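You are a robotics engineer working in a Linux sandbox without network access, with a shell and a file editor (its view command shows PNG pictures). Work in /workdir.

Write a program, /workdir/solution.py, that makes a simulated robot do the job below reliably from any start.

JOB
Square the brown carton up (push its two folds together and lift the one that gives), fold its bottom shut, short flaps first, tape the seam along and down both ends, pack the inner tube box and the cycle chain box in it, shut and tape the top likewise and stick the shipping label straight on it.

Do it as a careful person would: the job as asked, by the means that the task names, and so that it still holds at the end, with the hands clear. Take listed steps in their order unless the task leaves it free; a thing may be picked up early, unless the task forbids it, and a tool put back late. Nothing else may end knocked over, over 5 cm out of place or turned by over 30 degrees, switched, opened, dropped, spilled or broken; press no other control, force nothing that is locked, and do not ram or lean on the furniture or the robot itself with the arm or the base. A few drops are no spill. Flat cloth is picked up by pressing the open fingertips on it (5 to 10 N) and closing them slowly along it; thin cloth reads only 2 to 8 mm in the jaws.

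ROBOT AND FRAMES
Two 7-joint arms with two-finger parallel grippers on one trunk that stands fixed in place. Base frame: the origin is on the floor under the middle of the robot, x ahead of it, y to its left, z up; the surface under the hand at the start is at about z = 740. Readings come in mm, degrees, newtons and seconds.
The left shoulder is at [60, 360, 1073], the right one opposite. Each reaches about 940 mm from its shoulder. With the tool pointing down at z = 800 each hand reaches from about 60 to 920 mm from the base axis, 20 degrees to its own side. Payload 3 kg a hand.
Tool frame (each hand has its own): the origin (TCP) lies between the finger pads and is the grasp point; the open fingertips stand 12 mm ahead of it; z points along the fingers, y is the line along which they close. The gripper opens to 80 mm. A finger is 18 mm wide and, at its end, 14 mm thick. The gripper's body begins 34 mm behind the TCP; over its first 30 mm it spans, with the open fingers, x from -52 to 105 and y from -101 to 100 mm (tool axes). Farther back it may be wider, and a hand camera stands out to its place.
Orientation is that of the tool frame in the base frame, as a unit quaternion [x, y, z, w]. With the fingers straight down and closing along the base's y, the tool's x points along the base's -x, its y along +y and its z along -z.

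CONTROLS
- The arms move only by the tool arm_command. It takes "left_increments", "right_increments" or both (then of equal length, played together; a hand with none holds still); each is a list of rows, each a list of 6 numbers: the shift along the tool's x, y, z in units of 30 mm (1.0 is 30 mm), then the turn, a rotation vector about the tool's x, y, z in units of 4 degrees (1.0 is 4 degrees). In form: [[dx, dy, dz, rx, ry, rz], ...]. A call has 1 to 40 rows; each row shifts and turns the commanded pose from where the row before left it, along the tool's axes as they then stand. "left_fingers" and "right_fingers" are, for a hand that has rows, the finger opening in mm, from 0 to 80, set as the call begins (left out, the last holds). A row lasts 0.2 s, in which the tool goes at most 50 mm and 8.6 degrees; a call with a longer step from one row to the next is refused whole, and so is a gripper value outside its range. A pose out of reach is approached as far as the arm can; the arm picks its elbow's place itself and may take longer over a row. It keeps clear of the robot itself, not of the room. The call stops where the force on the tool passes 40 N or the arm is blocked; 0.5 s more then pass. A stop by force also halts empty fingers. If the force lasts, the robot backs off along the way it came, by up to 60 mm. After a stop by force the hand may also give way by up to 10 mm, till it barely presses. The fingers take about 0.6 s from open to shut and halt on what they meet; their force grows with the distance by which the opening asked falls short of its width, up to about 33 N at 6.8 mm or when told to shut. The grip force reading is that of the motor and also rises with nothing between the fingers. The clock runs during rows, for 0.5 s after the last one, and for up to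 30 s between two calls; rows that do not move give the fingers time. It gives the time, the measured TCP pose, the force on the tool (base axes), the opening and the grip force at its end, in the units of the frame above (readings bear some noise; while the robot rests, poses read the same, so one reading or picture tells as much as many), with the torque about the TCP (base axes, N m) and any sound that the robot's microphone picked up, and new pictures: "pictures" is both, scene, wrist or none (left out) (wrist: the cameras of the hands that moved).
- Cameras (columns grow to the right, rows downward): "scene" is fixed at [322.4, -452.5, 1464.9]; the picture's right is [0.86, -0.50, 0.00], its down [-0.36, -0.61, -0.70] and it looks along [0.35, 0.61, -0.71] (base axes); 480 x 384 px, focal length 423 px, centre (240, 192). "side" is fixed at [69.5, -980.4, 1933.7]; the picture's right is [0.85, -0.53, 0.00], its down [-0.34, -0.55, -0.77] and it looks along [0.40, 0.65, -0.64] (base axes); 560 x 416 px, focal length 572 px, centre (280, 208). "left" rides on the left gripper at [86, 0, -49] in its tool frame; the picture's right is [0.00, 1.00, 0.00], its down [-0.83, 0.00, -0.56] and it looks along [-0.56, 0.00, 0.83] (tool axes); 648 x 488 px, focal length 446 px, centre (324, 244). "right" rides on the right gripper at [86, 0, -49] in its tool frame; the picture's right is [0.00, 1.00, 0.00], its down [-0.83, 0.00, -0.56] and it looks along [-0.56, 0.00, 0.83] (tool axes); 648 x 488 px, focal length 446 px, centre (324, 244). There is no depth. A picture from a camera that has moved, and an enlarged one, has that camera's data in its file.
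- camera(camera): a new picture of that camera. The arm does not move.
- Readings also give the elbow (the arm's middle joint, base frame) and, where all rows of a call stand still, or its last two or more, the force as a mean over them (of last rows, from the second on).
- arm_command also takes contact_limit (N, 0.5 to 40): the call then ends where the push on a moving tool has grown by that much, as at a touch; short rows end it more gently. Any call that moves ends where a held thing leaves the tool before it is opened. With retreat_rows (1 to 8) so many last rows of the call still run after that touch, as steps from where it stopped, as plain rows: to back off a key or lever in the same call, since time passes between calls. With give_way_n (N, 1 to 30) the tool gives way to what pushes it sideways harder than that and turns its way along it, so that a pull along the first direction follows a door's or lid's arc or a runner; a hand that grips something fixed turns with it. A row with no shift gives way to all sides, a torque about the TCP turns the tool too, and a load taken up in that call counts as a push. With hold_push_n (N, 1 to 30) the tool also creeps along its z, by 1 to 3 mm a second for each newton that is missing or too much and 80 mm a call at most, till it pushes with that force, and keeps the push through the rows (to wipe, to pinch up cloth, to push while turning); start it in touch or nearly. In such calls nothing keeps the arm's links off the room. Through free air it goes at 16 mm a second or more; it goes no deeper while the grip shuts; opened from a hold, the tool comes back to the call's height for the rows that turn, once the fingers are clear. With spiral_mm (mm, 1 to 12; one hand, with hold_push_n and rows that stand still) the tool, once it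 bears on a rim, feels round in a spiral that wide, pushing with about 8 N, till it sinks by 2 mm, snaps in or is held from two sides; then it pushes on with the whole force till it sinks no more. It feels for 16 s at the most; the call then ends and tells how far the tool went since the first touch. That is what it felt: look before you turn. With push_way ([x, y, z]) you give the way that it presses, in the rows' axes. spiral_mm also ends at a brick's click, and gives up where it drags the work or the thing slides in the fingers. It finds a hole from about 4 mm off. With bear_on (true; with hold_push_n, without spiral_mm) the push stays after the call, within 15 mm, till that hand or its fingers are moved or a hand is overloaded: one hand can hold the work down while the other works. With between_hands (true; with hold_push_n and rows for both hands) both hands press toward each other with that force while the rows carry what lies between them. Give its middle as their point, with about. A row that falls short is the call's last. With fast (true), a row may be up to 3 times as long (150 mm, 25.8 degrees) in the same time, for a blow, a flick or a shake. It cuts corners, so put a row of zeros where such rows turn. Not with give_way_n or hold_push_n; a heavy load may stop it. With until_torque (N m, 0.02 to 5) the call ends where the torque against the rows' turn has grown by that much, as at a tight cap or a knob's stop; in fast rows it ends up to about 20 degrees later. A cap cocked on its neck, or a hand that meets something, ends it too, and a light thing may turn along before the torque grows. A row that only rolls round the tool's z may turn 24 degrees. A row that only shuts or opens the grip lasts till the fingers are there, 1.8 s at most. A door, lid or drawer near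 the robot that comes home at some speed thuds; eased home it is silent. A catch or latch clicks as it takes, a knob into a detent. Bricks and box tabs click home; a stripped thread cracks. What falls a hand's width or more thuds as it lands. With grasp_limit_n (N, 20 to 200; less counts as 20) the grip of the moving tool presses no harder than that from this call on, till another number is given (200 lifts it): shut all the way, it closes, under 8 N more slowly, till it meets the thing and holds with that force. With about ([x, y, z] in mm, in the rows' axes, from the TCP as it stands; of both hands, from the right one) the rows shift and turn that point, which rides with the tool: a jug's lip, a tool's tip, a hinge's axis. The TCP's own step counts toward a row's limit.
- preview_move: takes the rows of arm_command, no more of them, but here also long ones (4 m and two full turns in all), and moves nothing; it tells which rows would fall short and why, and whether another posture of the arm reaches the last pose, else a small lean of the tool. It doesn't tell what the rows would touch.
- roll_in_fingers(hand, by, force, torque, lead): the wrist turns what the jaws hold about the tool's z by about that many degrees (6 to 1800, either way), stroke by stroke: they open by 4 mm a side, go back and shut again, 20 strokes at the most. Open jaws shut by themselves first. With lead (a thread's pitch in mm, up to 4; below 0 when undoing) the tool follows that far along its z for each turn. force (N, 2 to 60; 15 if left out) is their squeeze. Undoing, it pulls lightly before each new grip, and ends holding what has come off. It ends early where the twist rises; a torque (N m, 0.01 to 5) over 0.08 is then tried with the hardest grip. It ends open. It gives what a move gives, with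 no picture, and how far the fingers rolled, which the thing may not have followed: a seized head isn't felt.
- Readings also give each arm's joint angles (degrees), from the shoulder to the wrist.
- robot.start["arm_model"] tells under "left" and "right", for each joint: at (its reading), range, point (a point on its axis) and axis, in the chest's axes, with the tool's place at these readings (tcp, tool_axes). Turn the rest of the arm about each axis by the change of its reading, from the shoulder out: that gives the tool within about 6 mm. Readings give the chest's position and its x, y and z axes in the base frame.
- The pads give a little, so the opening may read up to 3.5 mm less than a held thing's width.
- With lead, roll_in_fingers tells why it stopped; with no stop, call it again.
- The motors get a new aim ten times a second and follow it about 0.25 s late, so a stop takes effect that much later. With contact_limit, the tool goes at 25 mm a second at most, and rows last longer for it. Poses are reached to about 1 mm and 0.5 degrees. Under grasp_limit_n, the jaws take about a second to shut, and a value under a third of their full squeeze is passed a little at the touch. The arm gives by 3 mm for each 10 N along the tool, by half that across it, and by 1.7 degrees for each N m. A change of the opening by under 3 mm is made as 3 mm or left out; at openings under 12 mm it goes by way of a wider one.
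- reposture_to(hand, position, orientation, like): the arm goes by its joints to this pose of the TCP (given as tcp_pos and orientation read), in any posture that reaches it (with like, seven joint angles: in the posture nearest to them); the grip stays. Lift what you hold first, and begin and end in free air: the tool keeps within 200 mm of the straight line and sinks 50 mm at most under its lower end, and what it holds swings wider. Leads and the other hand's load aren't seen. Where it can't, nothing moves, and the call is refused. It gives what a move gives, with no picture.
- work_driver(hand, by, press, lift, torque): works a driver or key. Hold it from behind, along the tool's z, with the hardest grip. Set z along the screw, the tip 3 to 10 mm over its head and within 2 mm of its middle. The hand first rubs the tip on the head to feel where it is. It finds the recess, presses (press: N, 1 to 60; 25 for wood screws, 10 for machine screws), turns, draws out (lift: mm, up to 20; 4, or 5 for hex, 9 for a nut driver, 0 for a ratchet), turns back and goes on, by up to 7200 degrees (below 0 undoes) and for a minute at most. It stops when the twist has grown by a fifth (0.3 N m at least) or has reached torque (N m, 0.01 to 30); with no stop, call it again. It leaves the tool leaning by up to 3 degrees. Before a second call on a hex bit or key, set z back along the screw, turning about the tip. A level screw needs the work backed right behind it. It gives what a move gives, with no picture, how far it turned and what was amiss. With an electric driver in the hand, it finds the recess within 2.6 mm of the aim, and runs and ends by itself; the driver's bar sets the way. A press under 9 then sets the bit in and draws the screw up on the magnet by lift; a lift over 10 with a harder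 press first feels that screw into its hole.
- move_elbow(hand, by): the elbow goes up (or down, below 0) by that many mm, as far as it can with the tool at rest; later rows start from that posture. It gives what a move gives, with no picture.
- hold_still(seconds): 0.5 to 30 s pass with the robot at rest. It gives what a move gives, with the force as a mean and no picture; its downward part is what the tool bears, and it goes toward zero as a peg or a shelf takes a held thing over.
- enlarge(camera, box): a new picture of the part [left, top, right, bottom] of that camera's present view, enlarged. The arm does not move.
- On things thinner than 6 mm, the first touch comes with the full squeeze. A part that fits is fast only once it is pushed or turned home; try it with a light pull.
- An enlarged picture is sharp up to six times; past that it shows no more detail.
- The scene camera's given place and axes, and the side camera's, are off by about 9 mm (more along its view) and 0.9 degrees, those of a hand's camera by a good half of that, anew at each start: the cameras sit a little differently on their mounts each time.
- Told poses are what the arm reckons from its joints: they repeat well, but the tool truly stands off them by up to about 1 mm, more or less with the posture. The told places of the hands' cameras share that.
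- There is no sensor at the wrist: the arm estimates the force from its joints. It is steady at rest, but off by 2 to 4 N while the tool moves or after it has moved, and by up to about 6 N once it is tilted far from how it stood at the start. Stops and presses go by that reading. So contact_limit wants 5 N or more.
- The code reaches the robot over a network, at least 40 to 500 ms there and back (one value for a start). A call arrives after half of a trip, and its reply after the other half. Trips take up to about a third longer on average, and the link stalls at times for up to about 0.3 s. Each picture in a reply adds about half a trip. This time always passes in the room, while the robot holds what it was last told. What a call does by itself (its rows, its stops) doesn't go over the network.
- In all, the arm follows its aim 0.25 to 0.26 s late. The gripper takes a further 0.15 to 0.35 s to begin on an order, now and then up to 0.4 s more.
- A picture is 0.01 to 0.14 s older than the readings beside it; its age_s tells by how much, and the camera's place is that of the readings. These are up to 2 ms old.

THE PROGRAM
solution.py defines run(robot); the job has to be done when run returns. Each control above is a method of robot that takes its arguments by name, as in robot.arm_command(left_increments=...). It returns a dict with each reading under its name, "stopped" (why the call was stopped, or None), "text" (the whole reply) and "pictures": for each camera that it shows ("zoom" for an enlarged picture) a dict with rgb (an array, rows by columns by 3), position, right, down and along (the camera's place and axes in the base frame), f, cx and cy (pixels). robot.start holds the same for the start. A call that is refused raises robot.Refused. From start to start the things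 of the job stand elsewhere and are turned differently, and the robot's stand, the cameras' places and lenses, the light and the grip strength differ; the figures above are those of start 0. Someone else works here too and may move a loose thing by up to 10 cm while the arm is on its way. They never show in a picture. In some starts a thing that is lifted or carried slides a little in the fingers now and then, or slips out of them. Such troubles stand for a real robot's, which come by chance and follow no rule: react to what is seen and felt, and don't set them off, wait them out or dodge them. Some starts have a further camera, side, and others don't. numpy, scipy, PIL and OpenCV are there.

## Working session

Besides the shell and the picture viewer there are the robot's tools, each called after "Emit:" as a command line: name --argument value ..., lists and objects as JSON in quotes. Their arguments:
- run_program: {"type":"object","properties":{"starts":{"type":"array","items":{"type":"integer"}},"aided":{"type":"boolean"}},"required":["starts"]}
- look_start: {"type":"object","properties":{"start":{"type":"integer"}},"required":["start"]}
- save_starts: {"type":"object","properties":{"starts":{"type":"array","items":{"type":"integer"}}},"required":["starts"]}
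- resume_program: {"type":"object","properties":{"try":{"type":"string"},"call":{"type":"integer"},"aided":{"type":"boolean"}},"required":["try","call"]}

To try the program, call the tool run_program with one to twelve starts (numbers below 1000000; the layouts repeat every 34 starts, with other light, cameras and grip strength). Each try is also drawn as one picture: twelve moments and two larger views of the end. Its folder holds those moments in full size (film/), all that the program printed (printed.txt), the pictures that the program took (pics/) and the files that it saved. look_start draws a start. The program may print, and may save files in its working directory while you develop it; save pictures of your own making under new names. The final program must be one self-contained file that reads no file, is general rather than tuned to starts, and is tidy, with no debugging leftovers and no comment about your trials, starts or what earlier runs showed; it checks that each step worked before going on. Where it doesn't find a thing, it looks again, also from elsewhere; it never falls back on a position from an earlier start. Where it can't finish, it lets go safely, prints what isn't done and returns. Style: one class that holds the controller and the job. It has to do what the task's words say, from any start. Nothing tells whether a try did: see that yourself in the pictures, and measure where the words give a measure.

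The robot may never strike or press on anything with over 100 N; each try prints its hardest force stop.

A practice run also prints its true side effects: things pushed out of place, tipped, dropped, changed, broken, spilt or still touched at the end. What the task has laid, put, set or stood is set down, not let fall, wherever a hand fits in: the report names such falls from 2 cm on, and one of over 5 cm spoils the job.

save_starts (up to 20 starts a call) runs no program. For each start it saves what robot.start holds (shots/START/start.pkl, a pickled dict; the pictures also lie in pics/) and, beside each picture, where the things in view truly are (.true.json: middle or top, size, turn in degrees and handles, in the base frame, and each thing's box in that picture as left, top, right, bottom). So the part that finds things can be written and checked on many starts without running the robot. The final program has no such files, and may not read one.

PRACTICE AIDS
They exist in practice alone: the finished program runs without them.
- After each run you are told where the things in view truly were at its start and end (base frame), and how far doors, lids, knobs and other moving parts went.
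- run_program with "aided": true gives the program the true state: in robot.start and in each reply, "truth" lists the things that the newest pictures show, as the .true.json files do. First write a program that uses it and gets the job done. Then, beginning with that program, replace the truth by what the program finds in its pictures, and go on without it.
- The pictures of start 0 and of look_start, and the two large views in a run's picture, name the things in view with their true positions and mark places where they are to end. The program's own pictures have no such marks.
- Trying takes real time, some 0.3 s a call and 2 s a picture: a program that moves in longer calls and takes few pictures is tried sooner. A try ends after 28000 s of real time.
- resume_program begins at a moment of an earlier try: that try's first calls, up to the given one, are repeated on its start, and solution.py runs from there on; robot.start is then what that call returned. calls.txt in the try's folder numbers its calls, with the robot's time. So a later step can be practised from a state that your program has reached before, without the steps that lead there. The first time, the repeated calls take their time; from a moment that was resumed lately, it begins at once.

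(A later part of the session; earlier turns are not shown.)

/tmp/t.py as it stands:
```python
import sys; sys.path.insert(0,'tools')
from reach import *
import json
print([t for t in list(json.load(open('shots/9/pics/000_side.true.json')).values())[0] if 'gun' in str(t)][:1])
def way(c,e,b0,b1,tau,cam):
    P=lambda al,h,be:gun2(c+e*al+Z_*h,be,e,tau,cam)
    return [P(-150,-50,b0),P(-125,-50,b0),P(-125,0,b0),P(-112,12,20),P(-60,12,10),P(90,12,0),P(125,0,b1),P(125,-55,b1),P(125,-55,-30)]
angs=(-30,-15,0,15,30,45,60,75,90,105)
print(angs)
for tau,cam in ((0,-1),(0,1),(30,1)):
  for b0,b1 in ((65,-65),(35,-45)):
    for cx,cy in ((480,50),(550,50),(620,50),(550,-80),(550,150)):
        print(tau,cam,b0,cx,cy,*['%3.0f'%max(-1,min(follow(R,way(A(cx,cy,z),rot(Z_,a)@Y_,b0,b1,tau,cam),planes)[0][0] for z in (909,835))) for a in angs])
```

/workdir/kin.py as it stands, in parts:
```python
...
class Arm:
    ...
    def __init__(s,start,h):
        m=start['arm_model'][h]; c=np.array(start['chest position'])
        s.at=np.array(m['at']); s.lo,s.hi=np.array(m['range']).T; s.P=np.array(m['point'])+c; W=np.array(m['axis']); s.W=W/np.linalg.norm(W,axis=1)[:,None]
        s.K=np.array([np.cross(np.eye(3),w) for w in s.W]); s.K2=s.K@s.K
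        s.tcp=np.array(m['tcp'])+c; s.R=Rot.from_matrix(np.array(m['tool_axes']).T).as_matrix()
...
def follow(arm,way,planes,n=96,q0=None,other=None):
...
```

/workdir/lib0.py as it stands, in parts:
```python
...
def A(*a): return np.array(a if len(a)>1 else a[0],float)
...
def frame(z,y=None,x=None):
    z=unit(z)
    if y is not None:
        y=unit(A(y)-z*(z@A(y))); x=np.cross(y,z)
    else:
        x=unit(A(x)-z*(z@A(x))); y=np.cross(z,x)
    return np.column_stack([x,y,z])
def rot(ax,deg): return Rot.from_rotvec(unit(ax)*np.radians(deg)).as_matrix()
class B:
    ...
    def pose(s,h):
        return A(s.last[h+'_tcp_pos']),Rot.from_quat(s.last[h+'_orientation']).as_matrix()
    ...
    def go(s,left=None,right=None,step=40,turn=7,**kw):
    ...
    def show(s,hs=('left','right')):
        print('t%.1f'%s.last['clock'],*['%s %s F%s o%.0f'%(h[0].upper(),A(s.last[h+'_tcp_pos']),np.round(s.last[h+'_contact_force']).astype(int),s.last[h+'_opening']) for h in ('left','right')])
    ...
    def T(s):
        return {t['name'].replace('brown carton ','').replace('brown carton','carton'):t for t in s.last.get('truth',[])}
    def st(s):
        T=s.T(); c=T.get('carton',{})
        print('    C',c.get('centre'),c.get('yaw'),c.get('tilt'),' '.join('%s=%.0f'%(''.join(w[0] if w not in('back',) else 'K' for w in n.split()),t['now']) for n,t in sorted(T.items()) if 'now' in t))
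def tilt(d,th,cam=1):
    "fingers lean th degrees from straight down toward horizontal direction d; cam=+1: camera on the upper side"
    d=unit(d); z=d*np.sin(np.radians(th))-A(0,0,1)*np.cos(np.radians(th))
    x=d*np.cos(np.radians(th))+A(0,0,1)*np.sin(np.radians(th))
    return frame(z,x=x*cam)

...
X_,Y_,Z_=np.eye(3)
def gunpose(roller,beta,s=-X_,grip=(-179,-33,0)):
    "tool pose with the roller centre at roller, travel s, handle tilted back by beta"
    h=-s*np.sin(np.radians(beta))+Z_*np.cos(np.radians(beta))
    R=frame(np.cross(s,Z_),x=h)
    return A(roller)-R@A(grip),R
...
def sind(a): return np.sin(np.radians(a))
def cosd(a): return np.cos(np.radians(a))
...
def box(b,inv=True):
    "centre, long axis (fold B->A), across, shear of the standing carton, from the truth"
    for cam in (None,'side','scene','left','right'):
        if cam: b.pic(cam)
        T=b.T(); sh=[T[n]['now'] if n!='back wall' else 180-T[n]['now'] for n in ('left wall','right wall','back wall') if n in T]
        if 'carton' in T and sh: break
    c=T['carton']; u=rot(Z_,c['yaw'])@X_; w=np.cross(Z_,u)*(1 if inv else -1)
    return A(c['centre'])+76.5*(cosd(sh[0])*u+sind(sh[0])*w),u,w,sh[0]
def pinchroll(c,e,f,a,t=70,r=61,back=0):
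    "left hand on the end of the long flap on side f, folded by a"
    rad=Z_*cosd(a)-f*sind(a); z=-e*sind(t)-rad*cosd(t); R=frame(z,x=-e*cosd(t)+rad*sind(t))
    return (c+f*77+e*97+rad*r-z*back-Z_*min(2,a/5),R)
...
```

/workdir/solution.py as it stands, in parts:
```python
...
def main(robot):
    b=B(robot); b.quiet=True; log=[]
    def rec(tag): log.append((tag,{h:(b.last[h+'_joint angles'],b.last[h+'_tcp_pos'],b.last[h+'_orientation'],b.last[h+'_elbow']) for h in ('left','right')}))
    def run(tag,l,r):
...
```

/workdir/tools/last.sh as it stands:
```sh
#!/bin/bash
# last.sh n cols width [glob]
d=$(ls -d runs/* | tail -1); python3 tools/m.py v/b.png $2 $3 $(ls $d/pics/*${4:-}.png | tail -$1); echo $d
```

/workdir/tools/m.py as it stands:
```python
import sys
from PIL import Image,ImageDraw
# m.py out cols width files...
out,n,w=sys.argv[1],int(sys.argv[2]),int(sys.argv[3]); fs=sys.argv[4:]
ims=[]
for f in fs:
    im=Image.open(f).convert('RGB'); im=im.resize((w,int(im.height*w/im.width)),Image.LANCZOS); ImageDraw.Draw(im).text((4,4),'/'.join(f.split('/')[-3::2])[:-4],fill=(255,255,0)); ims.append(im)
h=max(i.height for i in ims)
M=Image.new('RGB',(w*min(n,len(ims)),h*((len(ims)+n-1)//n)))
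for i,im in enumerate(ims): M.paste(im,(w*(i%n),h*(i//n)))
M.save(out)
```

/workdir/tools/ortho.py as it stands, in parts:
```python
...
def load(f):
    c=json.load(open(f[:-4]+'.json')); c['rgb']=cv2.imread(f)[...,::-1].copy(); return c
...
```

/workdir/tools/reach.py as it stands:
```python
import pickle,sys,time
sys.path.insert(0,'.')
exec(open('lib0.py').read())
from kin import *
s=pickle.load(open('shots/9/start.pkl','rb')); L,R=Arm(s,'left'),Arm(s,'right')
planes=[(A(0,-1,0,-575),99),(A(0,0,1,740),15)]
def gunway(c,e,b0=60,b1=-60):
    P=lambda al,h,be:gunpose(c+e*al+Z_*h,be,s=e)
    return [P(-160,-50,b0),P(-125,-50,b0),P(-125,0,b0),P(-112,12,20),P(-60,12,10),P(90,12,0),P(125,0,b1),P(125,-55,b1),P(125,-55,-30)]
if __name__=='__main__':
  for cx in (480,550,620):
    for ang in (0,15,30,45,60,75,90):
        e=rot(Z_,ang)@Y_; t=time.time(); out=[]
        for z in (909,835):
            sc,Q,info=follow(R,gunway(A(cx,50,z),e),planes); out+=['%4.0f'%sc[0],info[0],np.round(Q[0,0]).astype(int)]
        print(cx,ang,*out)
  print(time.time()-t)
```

```bash
cd /workdir; sed -i '4d' /tmp/t.py; python3 /tmp/t.py; grep -o '{[^{]*tape gun[^}]*}' shots/9/pics/000_side.true.json | head -2;  python3 -c "
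import json;d=json.load(open('shots/9/pics/000_side.true.json'));print({k:(v if not isinstance(v,list) else [x for x in v if 'gun' in str(x)]) for k,v in d.items()})"
```

```text
(-30, -15, 0, 15, 30, 45, 60, 75, 90, 105)
0 -1 65 480 50  -1  -1   6  -1  -1  -1  -1  -1  -1  -1
0 -1 65 550 50  -1  -1  11  -1  -1  -1  -1  -1  -1  -1
0 -1 65 620 50  -1  -1   2  -1  -1  -1  -1  -1  -1  -1
0 -1 65 550 -80   0   1  -1  -1  -1  -1  -1   0  -1  -1
0 -1 65 550 150  -1  -1  -1  -1  -1  -1  -1  -1  -1  -1
0 -1 35 480 50  -1   6   7  -1  -1  -1  -1  -1  12  -1
0 -1 35 550 50  -1  15  14  -1  -1  -1  -1   9  -1  -1
0 -1 35 620 50  -1  -1  10  -1  -1  -1  -1  -1  -1  -1
0 -1 35 550 -80   0   5  -1  -1  -1  -1  -1   7   5  -1
0 -1 35 550 150  -1  -1  -1   2  -1  -1  -1   2  -1  -1
0 1 65 480 50  -1  -1  -1  -1  -1  -1  -1  -1  -1  -1
0 1 65 550 50  -1  -1  -1  -1  -1  -1  -1  -1  -1  -1
0 1 65 620 50  -1  -1  -1  -1  -1  -1  -1  -1  -1  -1
0 1 65 550 -80  -1  -1  -1  -1  -1  -1  -1  -1  -1  -1
0 1 65 550 150  -1  -1  -1  -1  -1  -1  -1  -1  -1  -1
0 1 35 480 50  -1  -1  -1  -1  -1  -1  -1  -1   5  -1
0 1 35 550 50  -1  -1  -1  -1  -1  -1  -1  -1  -1  -1
0 1 35 620 50  -1  -1  -1  -1  -1  -1  -1  -1  -1  -1
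0 1 35 550 -80  -1  -1  -1  -1  -1  -1  -1   3   2  -1
0 1 35 550 150  -1  -1  -1  -1  -1  -1  -1  -1  -1  -1
30 1 65 480 50  -1  -1  -1  -1  -1  -1   4  -1  -1  -1
30 1 65 550 50  -1  -1  -1  -1  -1   1  -1  -1  -1  -1
30 1 65 620 50  -1  -1  -1  -1  -1   7  -1  -1  -1  -1
30 1 65 550 -80  -1  -1  -1  -1  -1   5  -1  -1  -1  -1
30 1 65 550 150  -1  -1  -1  -1  -1  -1  -1  -1  -1  -1
30 1 35 480 50  -1  -1  -1   0   8   9   6  -1  -1  -1
30 1 35 550 50  -1  -1  -1   5  11  13   8  -1  -1  -1
30 1 35 620 50  -1  -1  -1  11   0  17   7  -1  -1  -1
30 1 35 550 -80   0  -1  -1  13   8  13  -1  -1  -1  -1
30 1 35 550 150  -1  -1  -1   0   8   6  12  -1  -1  -1
{"name": "red tape gun", "centre": [602.0, -183.0, 769.0], "size": [307.0, 125.0, 58.0], "yaw": 5.0, "tilt": 0, "foot_top_z": [740.0, 798.0], "handles": [[510.0, -208.0, 769.0]], "box": [184, 343, 306, 402]}
{'time_s': 0.0, 'things': [{'name': 'red tape gun', 'centre': [602.0, -183.0, 769.0], 'size': [307.0, 125.0, 58.0], 'yaw': 5.0, 'tilt': 0, 'foot_top_z': [740.0, 798.0], 'handles': [[510.0, -208.0, 769.0]], 'box': [184, 343, 306, 402]}]}
```

```bash
cd /workdir
cat >> lib0.py <<'E'
def posture(b,h,way,planes):
    arm=Arm(b.r.start if 'arm_model' in b.r.start else ARM,h); sc,Q,info=follow(arm,way,planes,n=200); print('posture',sc[0],info[0],Q[0,0])
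    b.last=b.r.reposture_to(hand=h,position=list(map(float,way[0][0])),orientation=list(map(float,Rot.from_matrix(way[0][1]).as_quat())),like=list(map(float,Q[0,0])))
    b.cmd[h]=b.pose(h); print(b.last['stopped'],b.last[h+'_joint angles'])
def longflaps(b,c,e,f):
    RH=frame(-Z_,x=-f); g=c-f*47
    b.go(right=[(g+Z_*130,RH),(g+Z_*60,RH)],left=[pinchroll(c,e,f,0,back=80),pinchroll(c,e,f,0,back=40)],left_fingers=40,right_fingers=80)
    b.go(right=[(g-Z_*3,RH)],left=[pinchroll(c,e,f,0)],step=8); b.grip('left',0)
    b.go(left=[pinchroll(c,e,f,a) for a in np.linspace(0,40,11)],step=6)
    b.go(right=[(g+Z_*120,RH),(g+Z_*160-e*150-f*60,RH)],step=20)
    RR=tilt(e,60,1); rt=lambda a,r=45,al=88:(c-e*al+f*(77-r*sind(a))+Z_*(r*cosd(a)+2)-RR@A(-7,0,11),RR)
    b.go(left=[pinchroll(c,e,f,a) for a in np.linspace(40,68,8)],step=6)
    b.go(right=[(rt(68)[0]+Z_*80-e*30,RR),(rt(68)[0]+Z_*25,RR)],right_fingers=0)
    b.go(right=[(rt(68)[0]+Z_*4,RR)],step=6)
    b.grip('left',10,3); b.go(left=[pinchroll(c,e,f,68,back=50)],step=12)
    b.go(right=[rt(80),rt(90),(rt(90)[0]-Z_*6,RR)],left=[pinchroll(c,e,-f,0,back=60),pinchroll(c,e,-f,0,back=40)],left_fingers=40)
    b.go(left=[pinchroll(c,e,-f,0)],step=8); b.grip('left',0)
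    b.go(left=[pinchroll(c,e,-f,a) for a in np.linspace(0,68,18)],step=6); b.st()
    b.last=b.r.hold_still(seconds=4)
    b.go(left=[pinchroll(c,e,-f,a) for a in np.linspace(68,40,8)],step=6); b.grip('left',20,3)
    b.go(left=[pinchroll(c,e,-f,40,back=60)],step=12)
    RL=tilt(-e,55,1); tip=lambda h,al=88,s=0:(c+e*al+Z_*h-f*s-RL@A(-7,0,11),RL)
    b.go(left=[tip(100,130,10),tip(70,88,10)],left_fingers=70)
    b.go(left=[tip(h,88,s) for h,s in ((45,10),(25,5),(8,0),(-3,0))],step=6); b.show(); b.st()
    b.go(right=[(rt(90)[0]+Z_*100-e*40,RR)],step=20)
E
python3 - <<'E'
import pickle
s=pickle.load(open('/workdir/shots/9/start.pkl','rb'))
open('/workdir/lib0.py','a').write('ARM='+repr({k:s[k] for k in ('arm_model','chest position')})+'\n')
E
cat > exp.py <<'E'
def main(robot):
    b=B(robot); b.quiet=True
    c,u,f,sh=box(b); c[2]=907; b.st(); e=-u
    longflaps(b,c,e,f); c[2]=909
    G=rot(Z_,5); p=A(602,-183,769)+G@A(-38,-17,0); R=frame(-Z_,x=-G[:,0])
    b.go(right=[(p+Z_*260,R),(p+Z_*60,R)],right_fingers=60); b.go(right=[(p,R)],step=12); b.grip('right',0)
    b.go(right=[(p+Z_*400+A(0,-60,0),R)],step=20); b.show(); print(b.last['right_joint angles'])
    P=lambda al,h,be:gunpose(c+e*al+Z_*h,be,s=e)
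    b0=50
    posture(b,'right',[P(-220,130,b0),P(-160,-50,b0),P(-125,-50,b0),P(-125,0,b0),P(-112,12,20),P(-60,12,10),P(90,12,0),P(125,0,-50),P(125,-55,-50)],[(A(0,0,1,740),15)])
    b.pic('side')
    b.go(right=[P(-160,-48,b0)],step=20); b.show(); b.pic('side'); print(b.last['right_joint angles'])
    for al in (-132,-124,-117):
        b.go(right=[P(al,-48,b0)],step=5); b.show()
    b.pic('side'); b.pic('scene'); b.pic('right'); print(b.T().get('red tape gun'))
    for h in (-30,-12):
        b.go(right=[P(-117,h,b0)],step=5); b.show()
    b.go(right=[P(-113.5-5*cosd(a),5*sind(a)-1,b0-a/3) for a in (0,30,60,90)],step=4); b.show()
    for al in (-90,-50,0):
        b.go(right=[P(al,7,15)],step=7); b.show()
    b.pic('side'); b.pic('scene'); b.pic('right'); b.st(); print(b.T().get('red tape gun'))
E
cat kin.py lib0.py exp.py > solution.py
```

```text
(no output)
```

Emit:
resume_program --try "028_start9" --call 37 --aided true

```text
start 9: the program ran to its end; ended at 202 s after 44 calls; force stops 0; side effects: spares carton back bottom is still touched; spares carton front bottom is still touched; spares gun is still touched; picture: runs/038_start9/film.png
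truly, at the start (base frame, mm): brown carton middle [578.0, 195.0, 742.0], turned -90.0 degrees; inner tube box middle [561.0, 505.0, 764.0], turned -116.0 degrees; brown carton inside top [538.0, 195.0, 818.0], turned -90.0 degrees; cycle chain box middle [463.0, 425.0, 756.0], turned -95.0 degrees; shipping label middle [683.0, 435.0, 815.0], turned -90.0 degrees; brown carton back bottom flap middle [494.0, 45.0, 751.0], turned to 0.0 degrees (shut 90.0, open 0.0); brown carton back wall middle [578.0, 45.0, 751.0], turned to 178.0 degrees (shut 90.0, open 0.0); brown carton front bottom flap middle [494.0, 195.0, 742.0], turned to 0.0 degrees (shut 90.0, open 0.0); brown carton left bottom flap middle [498.0, 230.0, 748.0], turned to 0.0 degrees (shut 90.0, open 0.0); brown carton left wall middle [578.0, 230.0, 748.0], turned to 2.0 degrees (shut 90.0, open 0.0); brown carton back top flap middle [662.0, 45.0, 751.0], turned to 0.0 degrees (shut 90.0, open 0.0); brown carton front top flap middle [662.0, 195.0, 742.0], turned to 0.0 degrees (shut 90.0, open 0.0); red tape gun middle [602.0, -183.0, 769.0], turned 5.0 degrees; brown carton left top flap middle [658.0, 230.0, 748.0], turned to 0.0 degrees (shut 90.0, open 0.0)
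truly, at the end (base frame, mm): brown carton middle [447.0, 107.0, 875.0], turned -90.0 degrees; inner tube box middle [561.0, 505.0, 764.0], turned -116.0 degrees; brown carton inside top [524.0, 113.0, 914.0], turned -90.0 degrees; shipping label middle [683.0, 435.0, 815.0], turned -90.0 degrees; brown carton left bottom flap middle [524.0, 186.0, 906.0], turned to 90.0 degrees (shut 90.0, open 0.0); red tape gun middle [522.0, -25.0, 1039.0], turned -91.0 degrees; brown carton left wall middle [524.0, 218.0, 860.0], turned to 89.6 degrees (shut 90.0, open 0.0); brown carton back bottom flap middle [563.0, 113.0, 920.0], turned to 90.3 degrees (shut 90.0, open 0.0); brown carton front bottom flap middle [486.0, 113.0, 920.0], turned to 90.3 degrees (shut 90.0, open 0.0); brown carton back wall middle [601.0, 107.0, 875.0], turned to 90.4 degrees (shut 90.0, open 0.0); brown carton right bottom flap middle [525.0, 40.0, 926.0], turned to 90.0 degrees (shut 90.0, open 0.0); brown carton left top flap middle [524.0, 207.0, 780.0], turned to 0.0 degrees (shut 90.0, open 0.0); brown carton back top flap middle [600.0, 96.0, 792.0], turned to 2.0 degrees (shut 90.0, open 0.0); brown carton front top flap middle [448.0, 95.0, 792.0], turned to 0.2 degrees (shut 90.0, open 0.0); brown carton right wall middle [525.0, -4.0, 890.0], turned to 89.6 degrees (shut 90.0, open 0.0); brown carton right top flap middle [525.0, -15.0, 811.0], turned to 0.0 degrees (shut 90.0, open 0.0)
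truly, parts that move: brown carton back bottom flap turns from 90 (shut) to 0 (open) degrees: 0 at the start, -0.2 to 90.3 on the way, 90.3 at the end; brown carton back wall turns from 90 (shut) to 0 (open) degrees: 178 at the start, 90.2 to 178 on the way, 90.4 at the end; brown carton front bottom flap turns from 90 (shut) to 0 (open) degrees: 0 at the start, 0 to 90.3 on the way, 90.3 at the end; brown carton left bottom flap turns from 90 (shut) to 0 (open) degrees: 0 at the start, 0 to 102.4 on the way, 90 at the end; brown carton left wall turns from 90 (shut) to 0 (open) degrees: 2 at the start, 2 to 89.8 on the way, 89.6 at the end; brown carton back top flap turns from 90 (shut) to 0 (open) degrees: 0 at the start, 0 to 2.3 on the way, 2 at the end; brown carton front top flap turns from 90 (shut) to 0 (open) degrees: 0 at the start, 0 to 2.3 on the way, 0.2 at the end; brown carton left top flap turns from 90 (shut) to 0 (open) degrees: 0 at the start, 0 to 0 on the way, 0 at the end
    C [446.0, 90.0, 861.0] -90.0 90 Kbf=-0 Kw=90 fbf=0 ftf=0 lbf=69 ltf=0 lw=90 rbf=69 rtf=0 rw=90
    C [445.0, 89.0, 861.0] -90.0 90 Kbf=90 Ktf=1 Kw=90 fbf=68 ftf=2 lbf=90 ltf=0 lw=90 rbf=90 rtf=0 rw=90
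t153.1 L [523.6 180.8 922.6] F[-1 -1 21] o70 R [554.3  -4.  922.4] F[ 2  2 16] o0
    C [448.0, 89.0, 861.0] -90.0 90 Kbf=90 Ktf=2 Kw=90 fbf=90 ftf=-0 lbf=90 ltf=0 lw=90 rbf=90 rtf=0 rw=90
t169.7 L [524.  180.7 922.5] F[ 0 -1 21] o70 R [ 566.5 -262.2 1168.4] F[ 2 -1 -6] o22
[0.0, -8.2, 10.3, 113.3, 1.4, 75.3, 4.9]
posture 3.2262924646459794 [  3.2 158.8  11.1   0. ] [  30.5  -33.3  -20.4  160.2 -160.6   42.8   24.2]
None [29.6, -33.0, -19.4, 160.1, -160.3, 42.8, 24.6]
t177.9 L [523.7 180.6 922.6] F[ 0  0 22] o70 R [ 521.2 -228.7  950.4] F[-2  3 -8] o22
[38.9, 2.9, -13.4, 161.4, -153.7, 75.5, 43.5]
t180.4 L [523.9 180.7 922.6] F[ 0  0 20] o70 R [ 521.  -200.7  949.7] F[-2  3 -8] o22
t181.6 L [523.9 180.6 922.6] F[ 0  0 21] o70 R [ 522.  -194.4  950. ] F[-2 -3 -8] o22
t182.8 L [524.  181.1 923.8] F[ 0  1 24] o70 R [ 521.1 -188.8  949.9] F[-2 -6 -6] o22
{'name': 'red tape gun', 'centre': [522.0, -170.0, 910.0], 'size': [307.0, 125.0, 58.0], 'yaw': 90.0, 'tilt': 90, 'foot_top_z': [762.0, 1058.0], 'handles': [[522.0, -229.0, 985.0]]}
t185.8 L [524.2 181.2 923.9] F[ 0  1 24] o70 R [ 521.7 -187.9  967.1] F[ -2  -1 -10] o22
t187.4 L [524.1 181.2 923.8] F[ 0  1 24] o70 R [ 521.6 -187.3  985. ] F[-1 -1 -8] o22
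t194.2 L [524.1 181.2 923.8] F[ 0  1 24] o70 R [ 521.4 -118.  1068.2] F[-3 -1 -8] o22
t196.2 L [524.5 181.7 924.9] F[ 0  2 26] o70 R [ 521.3  -81.3 1079.9] F[ 0 -4 -7] o24
t198.2 L [524.5 181.9 925.2] F[-1  3 27] o70 R [ 521.5  -42.3 1079.2] F[-1 -4 -6] o28
t200.6 L [524.9 182.7 926.5] F[ 0  5 31] o70 R [ 521.6    5.3 1079.8] F[  0 -10  -5] o34
    C [447.0, 107.0, 875.0] -90.0 90 Kbf=90 Ktf=2 Kw=90 fbf=90 ftf=0 lbf=90 ltf=0 lw=90 rbf=90 rtf=0 rw=90
{'name': 'red tape gun', 'centre': [522.0, -25.0, 1039.0], 'size': [307.0, 125.0, 58.0], 'yaw': -91.0, 'tilt': 90, 'foot_top_z': [874.0, 1204.0], 'handles': [[523.0, 19.0, 1123.0]]}
```

```bash
cd /workdir; ls runs/038_start9/pics/*.png | tail -8; python3 tools/m.py v/b.png 3 600 $(ls runs/038_start9/pics/*.png | tail -6); sed -n '66,82p' runs/038_start9/calls.txt | tr '\n' ';'
```

```text
runs/038_start9/pics/089_side.png
runs/038_start9/pics/091_side.png
runs/038_start9/pics/096_side.png
runs/038_start9/pics/097_scene.png
runs/038_start9/pics/098_right.png
runs/038_start9/pics/106_side.png
runs/038_start9/pics/107_scene.png
runs/038_start9/pics/108_right.png
66 178.2 s camera;67 180.4 s arm_command;68 181.6 s arm_command;69 182.8 s arm_command;70 183.1 s camera;71 183.5 s camera;72 184.0 s camera;73 185.8 s arm_command;74 187.4 s arm_command;75 194.2 s arm_command;76 196.2 s arm_command;77 198.2 s arm_command;78 200.6 s arm_command;79 200.9 s camera;80 201.3 s camera;81 201.8 s camera;
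```

View /workdir/v/b.png

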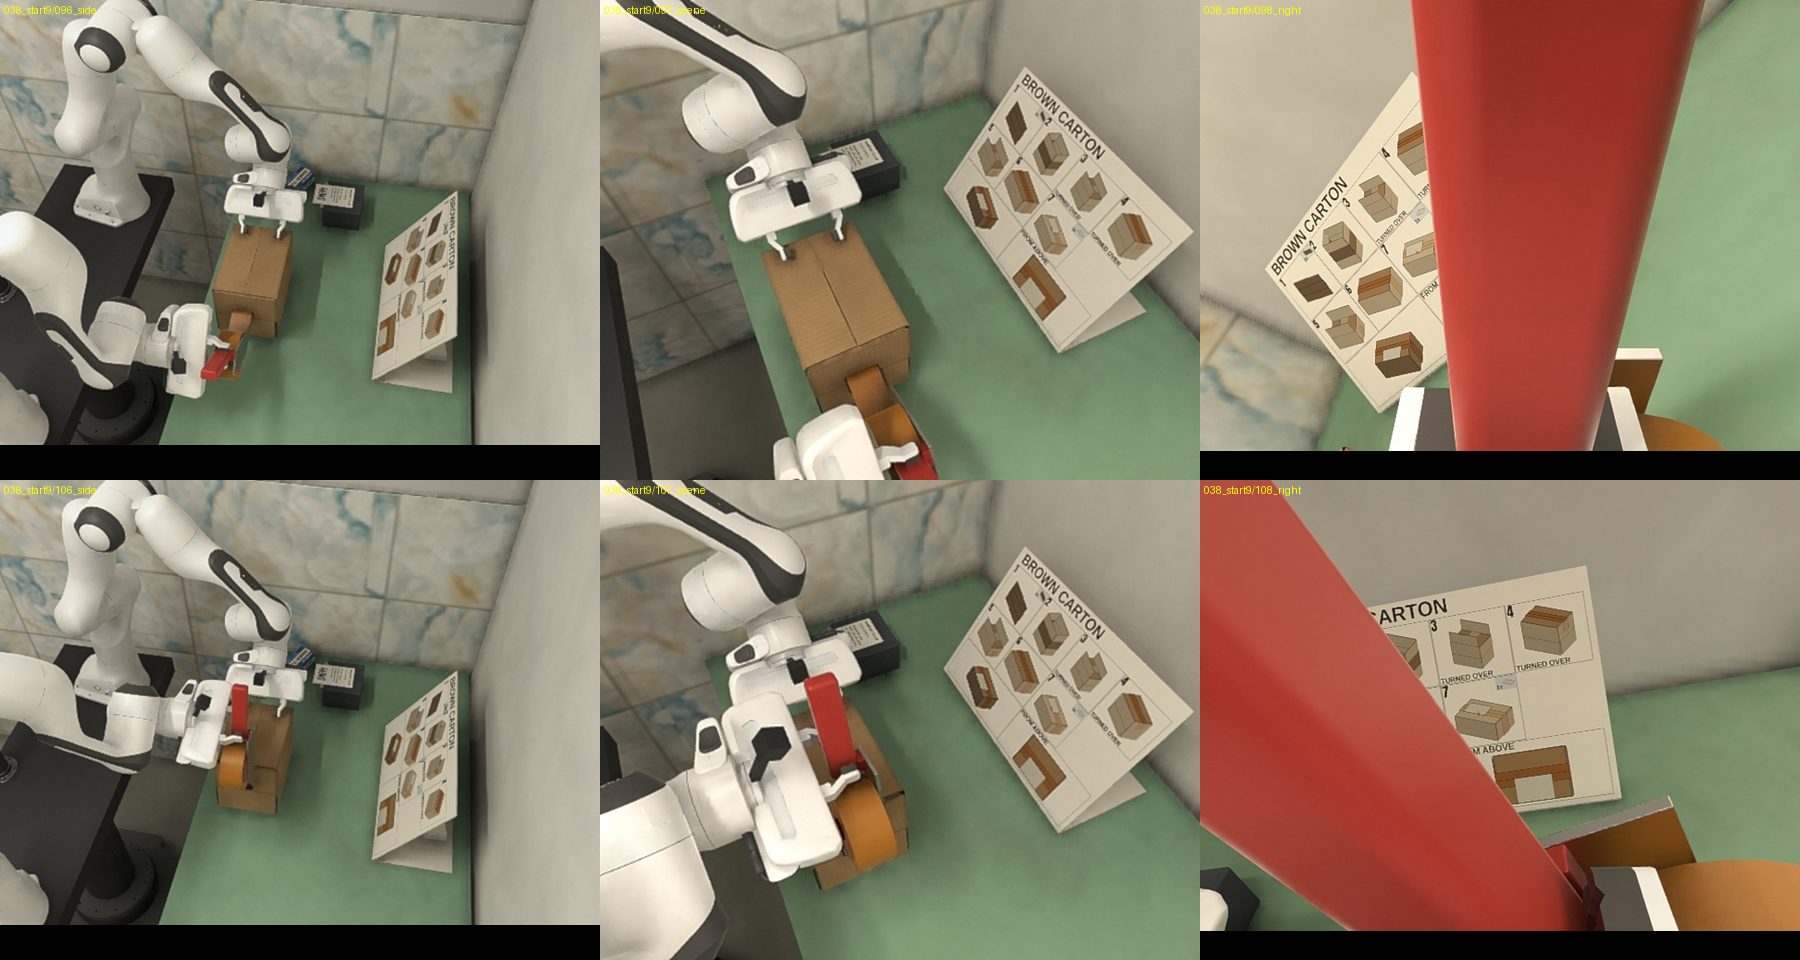

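```bash
cd /workdir
cat > exp.py <<'E'
def zoom(b,cam,p,half=60):
    P=b.pic(cam); d=A(p)-A(P['position']); z=d@A(P['along']); u=P['cx']+P['f']*(d@A(P['right']))/z; v=P['cy']+P['f']*(d@A(P['down']))/z
    b.r.enlarge(camera=cam,box=[int(u-half),int(v-half*.8),int(u+half),int(v+half*.8)])
def main(robot):
    b=B(robot); b.quiet=True; b.abort=False
    c=A(525,89,909); e=Y_
    P=lambda al,h,be:gunpose(c+e*al+Z_*h,be,s=e)
    b.cmd['right']=P(-117,-48,50)
    zoom(b,'scene',(523,-50,860))
    for al in (-124,-130,-136,-145,-160,-190):
        b.go(right=[P(al,-48,50)],step=4); b.last=robot.hold_still(seconds=.5); b.show()
    zoom(b,'scene',(523,-50,860)); zoom(b,'side',(523,-50,860),45); print(b.T().get('red tape gun')); b.st()
E
cat kin.py lib0.py exp.py > solution.py
```

```text
(no output)
```

Emit:
resume_program --try "038_start9" --call 69 --aided true

```text
start 9: the program ran to its end; ended at 203 s after 18 calls; force stops 0; side effects: spares carton back bottom is still touched; spares carton front bottom is still touched; spares gun is still touched; picture: runs/039_start9/film.png
truly, at the start (base frame, mm): brown carton middle [578.0, 195.0, 742.0], turned -90.0 degrees; inner tube box middle [561.0, 505.0, 764.0], turned -116.0 degrees; brown carton inside top [538.0, 195.0, 818.0], turned -90.0 degrees; cycle chain box middle [463.0, 425.0, 756.0], turned -95.0 degrees; shipping label middle [683.0, 435.0, 815.0], turned -90.0 degrees; brown carton back bottom flap middle [494.0, 45.0, 751.0], turned to 0.0 degrees (shut 90.0, open 0.0); brown carton back wall middle [578.0, 45.0, 751.0], turned to 178.0 degrees (shut 90.0, open 0.0); brown carton front bottom flap middle [494.0, 195.0, 742.0], turned to 0.0 degrees (shut 90.0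, open 0.0); brown carton left bottom flap middle [498.0, 230.0, 748.0], turned to 0.0 degrees (shut 90.0, open 0.0); brown carton left wall middle [578.0, 230.0, 748.0], turned to 2.0 degrees (shut 90.0, open 0.0); brown carton back top flap middle [662.0, 45.0, 751.0], turned to 0.0 degrees (shut 90.0, open 0.0); brown carton front top flap middle [662.0, 195.0, 742.0], turned to 0.0 degrees (shut 90.0, open 0.0); red tape gun middle [602.0, -183.0, 769.0], turned 5.0 degrees; brown carton left top flap middle [658.0, 230.0, 748.0], turned to 0.0 degrees (shut 90.0, open 0.0)
truly, at the end (base frame, mm): brown carton middle [448.0, 89.0, 861.0], turned -90.0 degrees; inner tube box middle [561.0, 505.0, 764.0], turned -116.0 degrees; brown carton inside top [524.0, 90.0, 901.0], turned -90.0 degrees; shipping label middle [683.0, 435.0, 815.0], turned -90.0 degrees; brown carton left bottom flap middle [524.0, 163.0, 903.0], turned to 90.0 degrees (shut 90.0, open 0.0); brown carton left wall middle [524.0, 201.0, 861.0], turned to 89.6 degrees (shut 90.0, open 0.0); red tape gun middle [522.0, -239.0, 911.0], turned 90.0 degrees; brown carton front bottom flap middle [486.0, 89.0, 907.0], turned to 90.3 degrees (shut 90.0, open 0.0); brown carton back bottom flap middle [563.0, 89.0, 907.0], turned to 90.3 degrees (shut 90.0, open 0.0); brown carton back wall middle [601.0, 89.0, 861.0], turned to 90.4 degrees (shut 90.0, open 0.0); brown carton left top flap middle [524.0, 201.0, 782.0], turned to 0.0 degrees (shut 90.0, open 0.0); brown carton right bottom flap middle [525.0, 16.0, 903.0], turned to 90.0 degrees (shut 90.0, open 0.0); brown carton back top flap middle [600.0, 89.0, 778.0], turned to 2.2 degrees (shut 90.0, open 0.0); brown carton front top flap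 middle [448.0, 89.0, 778.0], turned to -0.0 degrees (shut 90.0, open 0.0); brown carton right wall middle [525.0, -23.0, 861.0], turned to 89.6 degrees (shut 90.0, open 0.0); brown carton right top flap middle [525.0, -23.0, 782.0], turned to 0.0 degrees (shut 90.0, open 0.0)
truly, parts that move: brown carton back bottom flap turns from 90 (shut) to 0 (open) degrees: 0 at the start, -0.2 to 90.3 on the way, 90.3 at the end; brown carton back wall turns from 90 (shut) to 0 (open) degrees: 178 at the start, 90.2 to 178 on the way, 90.4 at the end; brown carton front bottom flap turns from 90 (shut) to 0 (open) degrees: 0 at the start, 0 to 90.3 on the way, 90.3 at the end; brown carton left bottom flap turns from 90 (shut) to 0 (open) degrees: 0 at the start, 0 to 102.4 on the way, 90 at the end; brown carton left wall turns from 90 (shut) to 0 (open) degrees: 2 at the start, 2 to 89.8 on the way, 89.6 at the end; brown carton back top flap turns from 90 (shut) to 0 (open) degrees: 0 at the start, 0 to 2.3 on the way, 2.2 at the end; brown carton front top flap turns from 90 (shut) to 0 (open) degrees: 0 at the start, 0 to 2.3 on the way, -0 at the end; brown carton left top flap turns from 90 (shut) to 0 (open) degrees: 0 at the start, 0 to 0 on the way, 0 at the end
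t186.2 L [523.8 180.8 922.9] F[ 0  0 22] o70 R [ 521.7 -193.2  950.1] F[-2 -2 -9] o22
t188.7 L [523.8 180.7 922.7] F[ 0  0 21] o70 R [ 521.6 -197.7  950. ] F[-1  3 -8] o22
t191.3 L [523.8 180.7 922.7] F[ 0  0 21] o70 R [ 521.6 -204.4  950.2] F[-3  4 -7] o22
t194.1 L [523.8 180.7 922.7] F[ 0 -1 21] o70 R [ 521.7 -213.5  950.1] F[ -1   4 -10] o22
t197.1 L [523.7 180.7 922.7] F[ 0  0 21] o70 R [ 521.7 -227.8  950.2] F[-2  4 -8] o22
t200.9 L [523.8 180.7 922.7] F[ 0  0 21] o70 R [ 521.5 -258.   950.8] F[ -1   3 -10] o22
{'name': 'red tape gun', 'centre': [522.0, -239.0, 911.0], 'size': [307.0, 125.0, 58.0], 'yaw': 90.0, 'tilt': 90, 'foot_top_z': [765.0, 1058.0], 'handles': [[522.0, -299.0, 985.0]]}
    C [448.0, 89.0, 861.0] -90.0 90 Kbf=90 Ktf=2 Kw=90 fbf=90 ftf=-0 lbf=90 ltf=0 lw=90 rbf=90 rw=90
```

```bash
cd /workdir; tools/last.sh 3 3 600 zoom
```

```text
runs/039_start9
```

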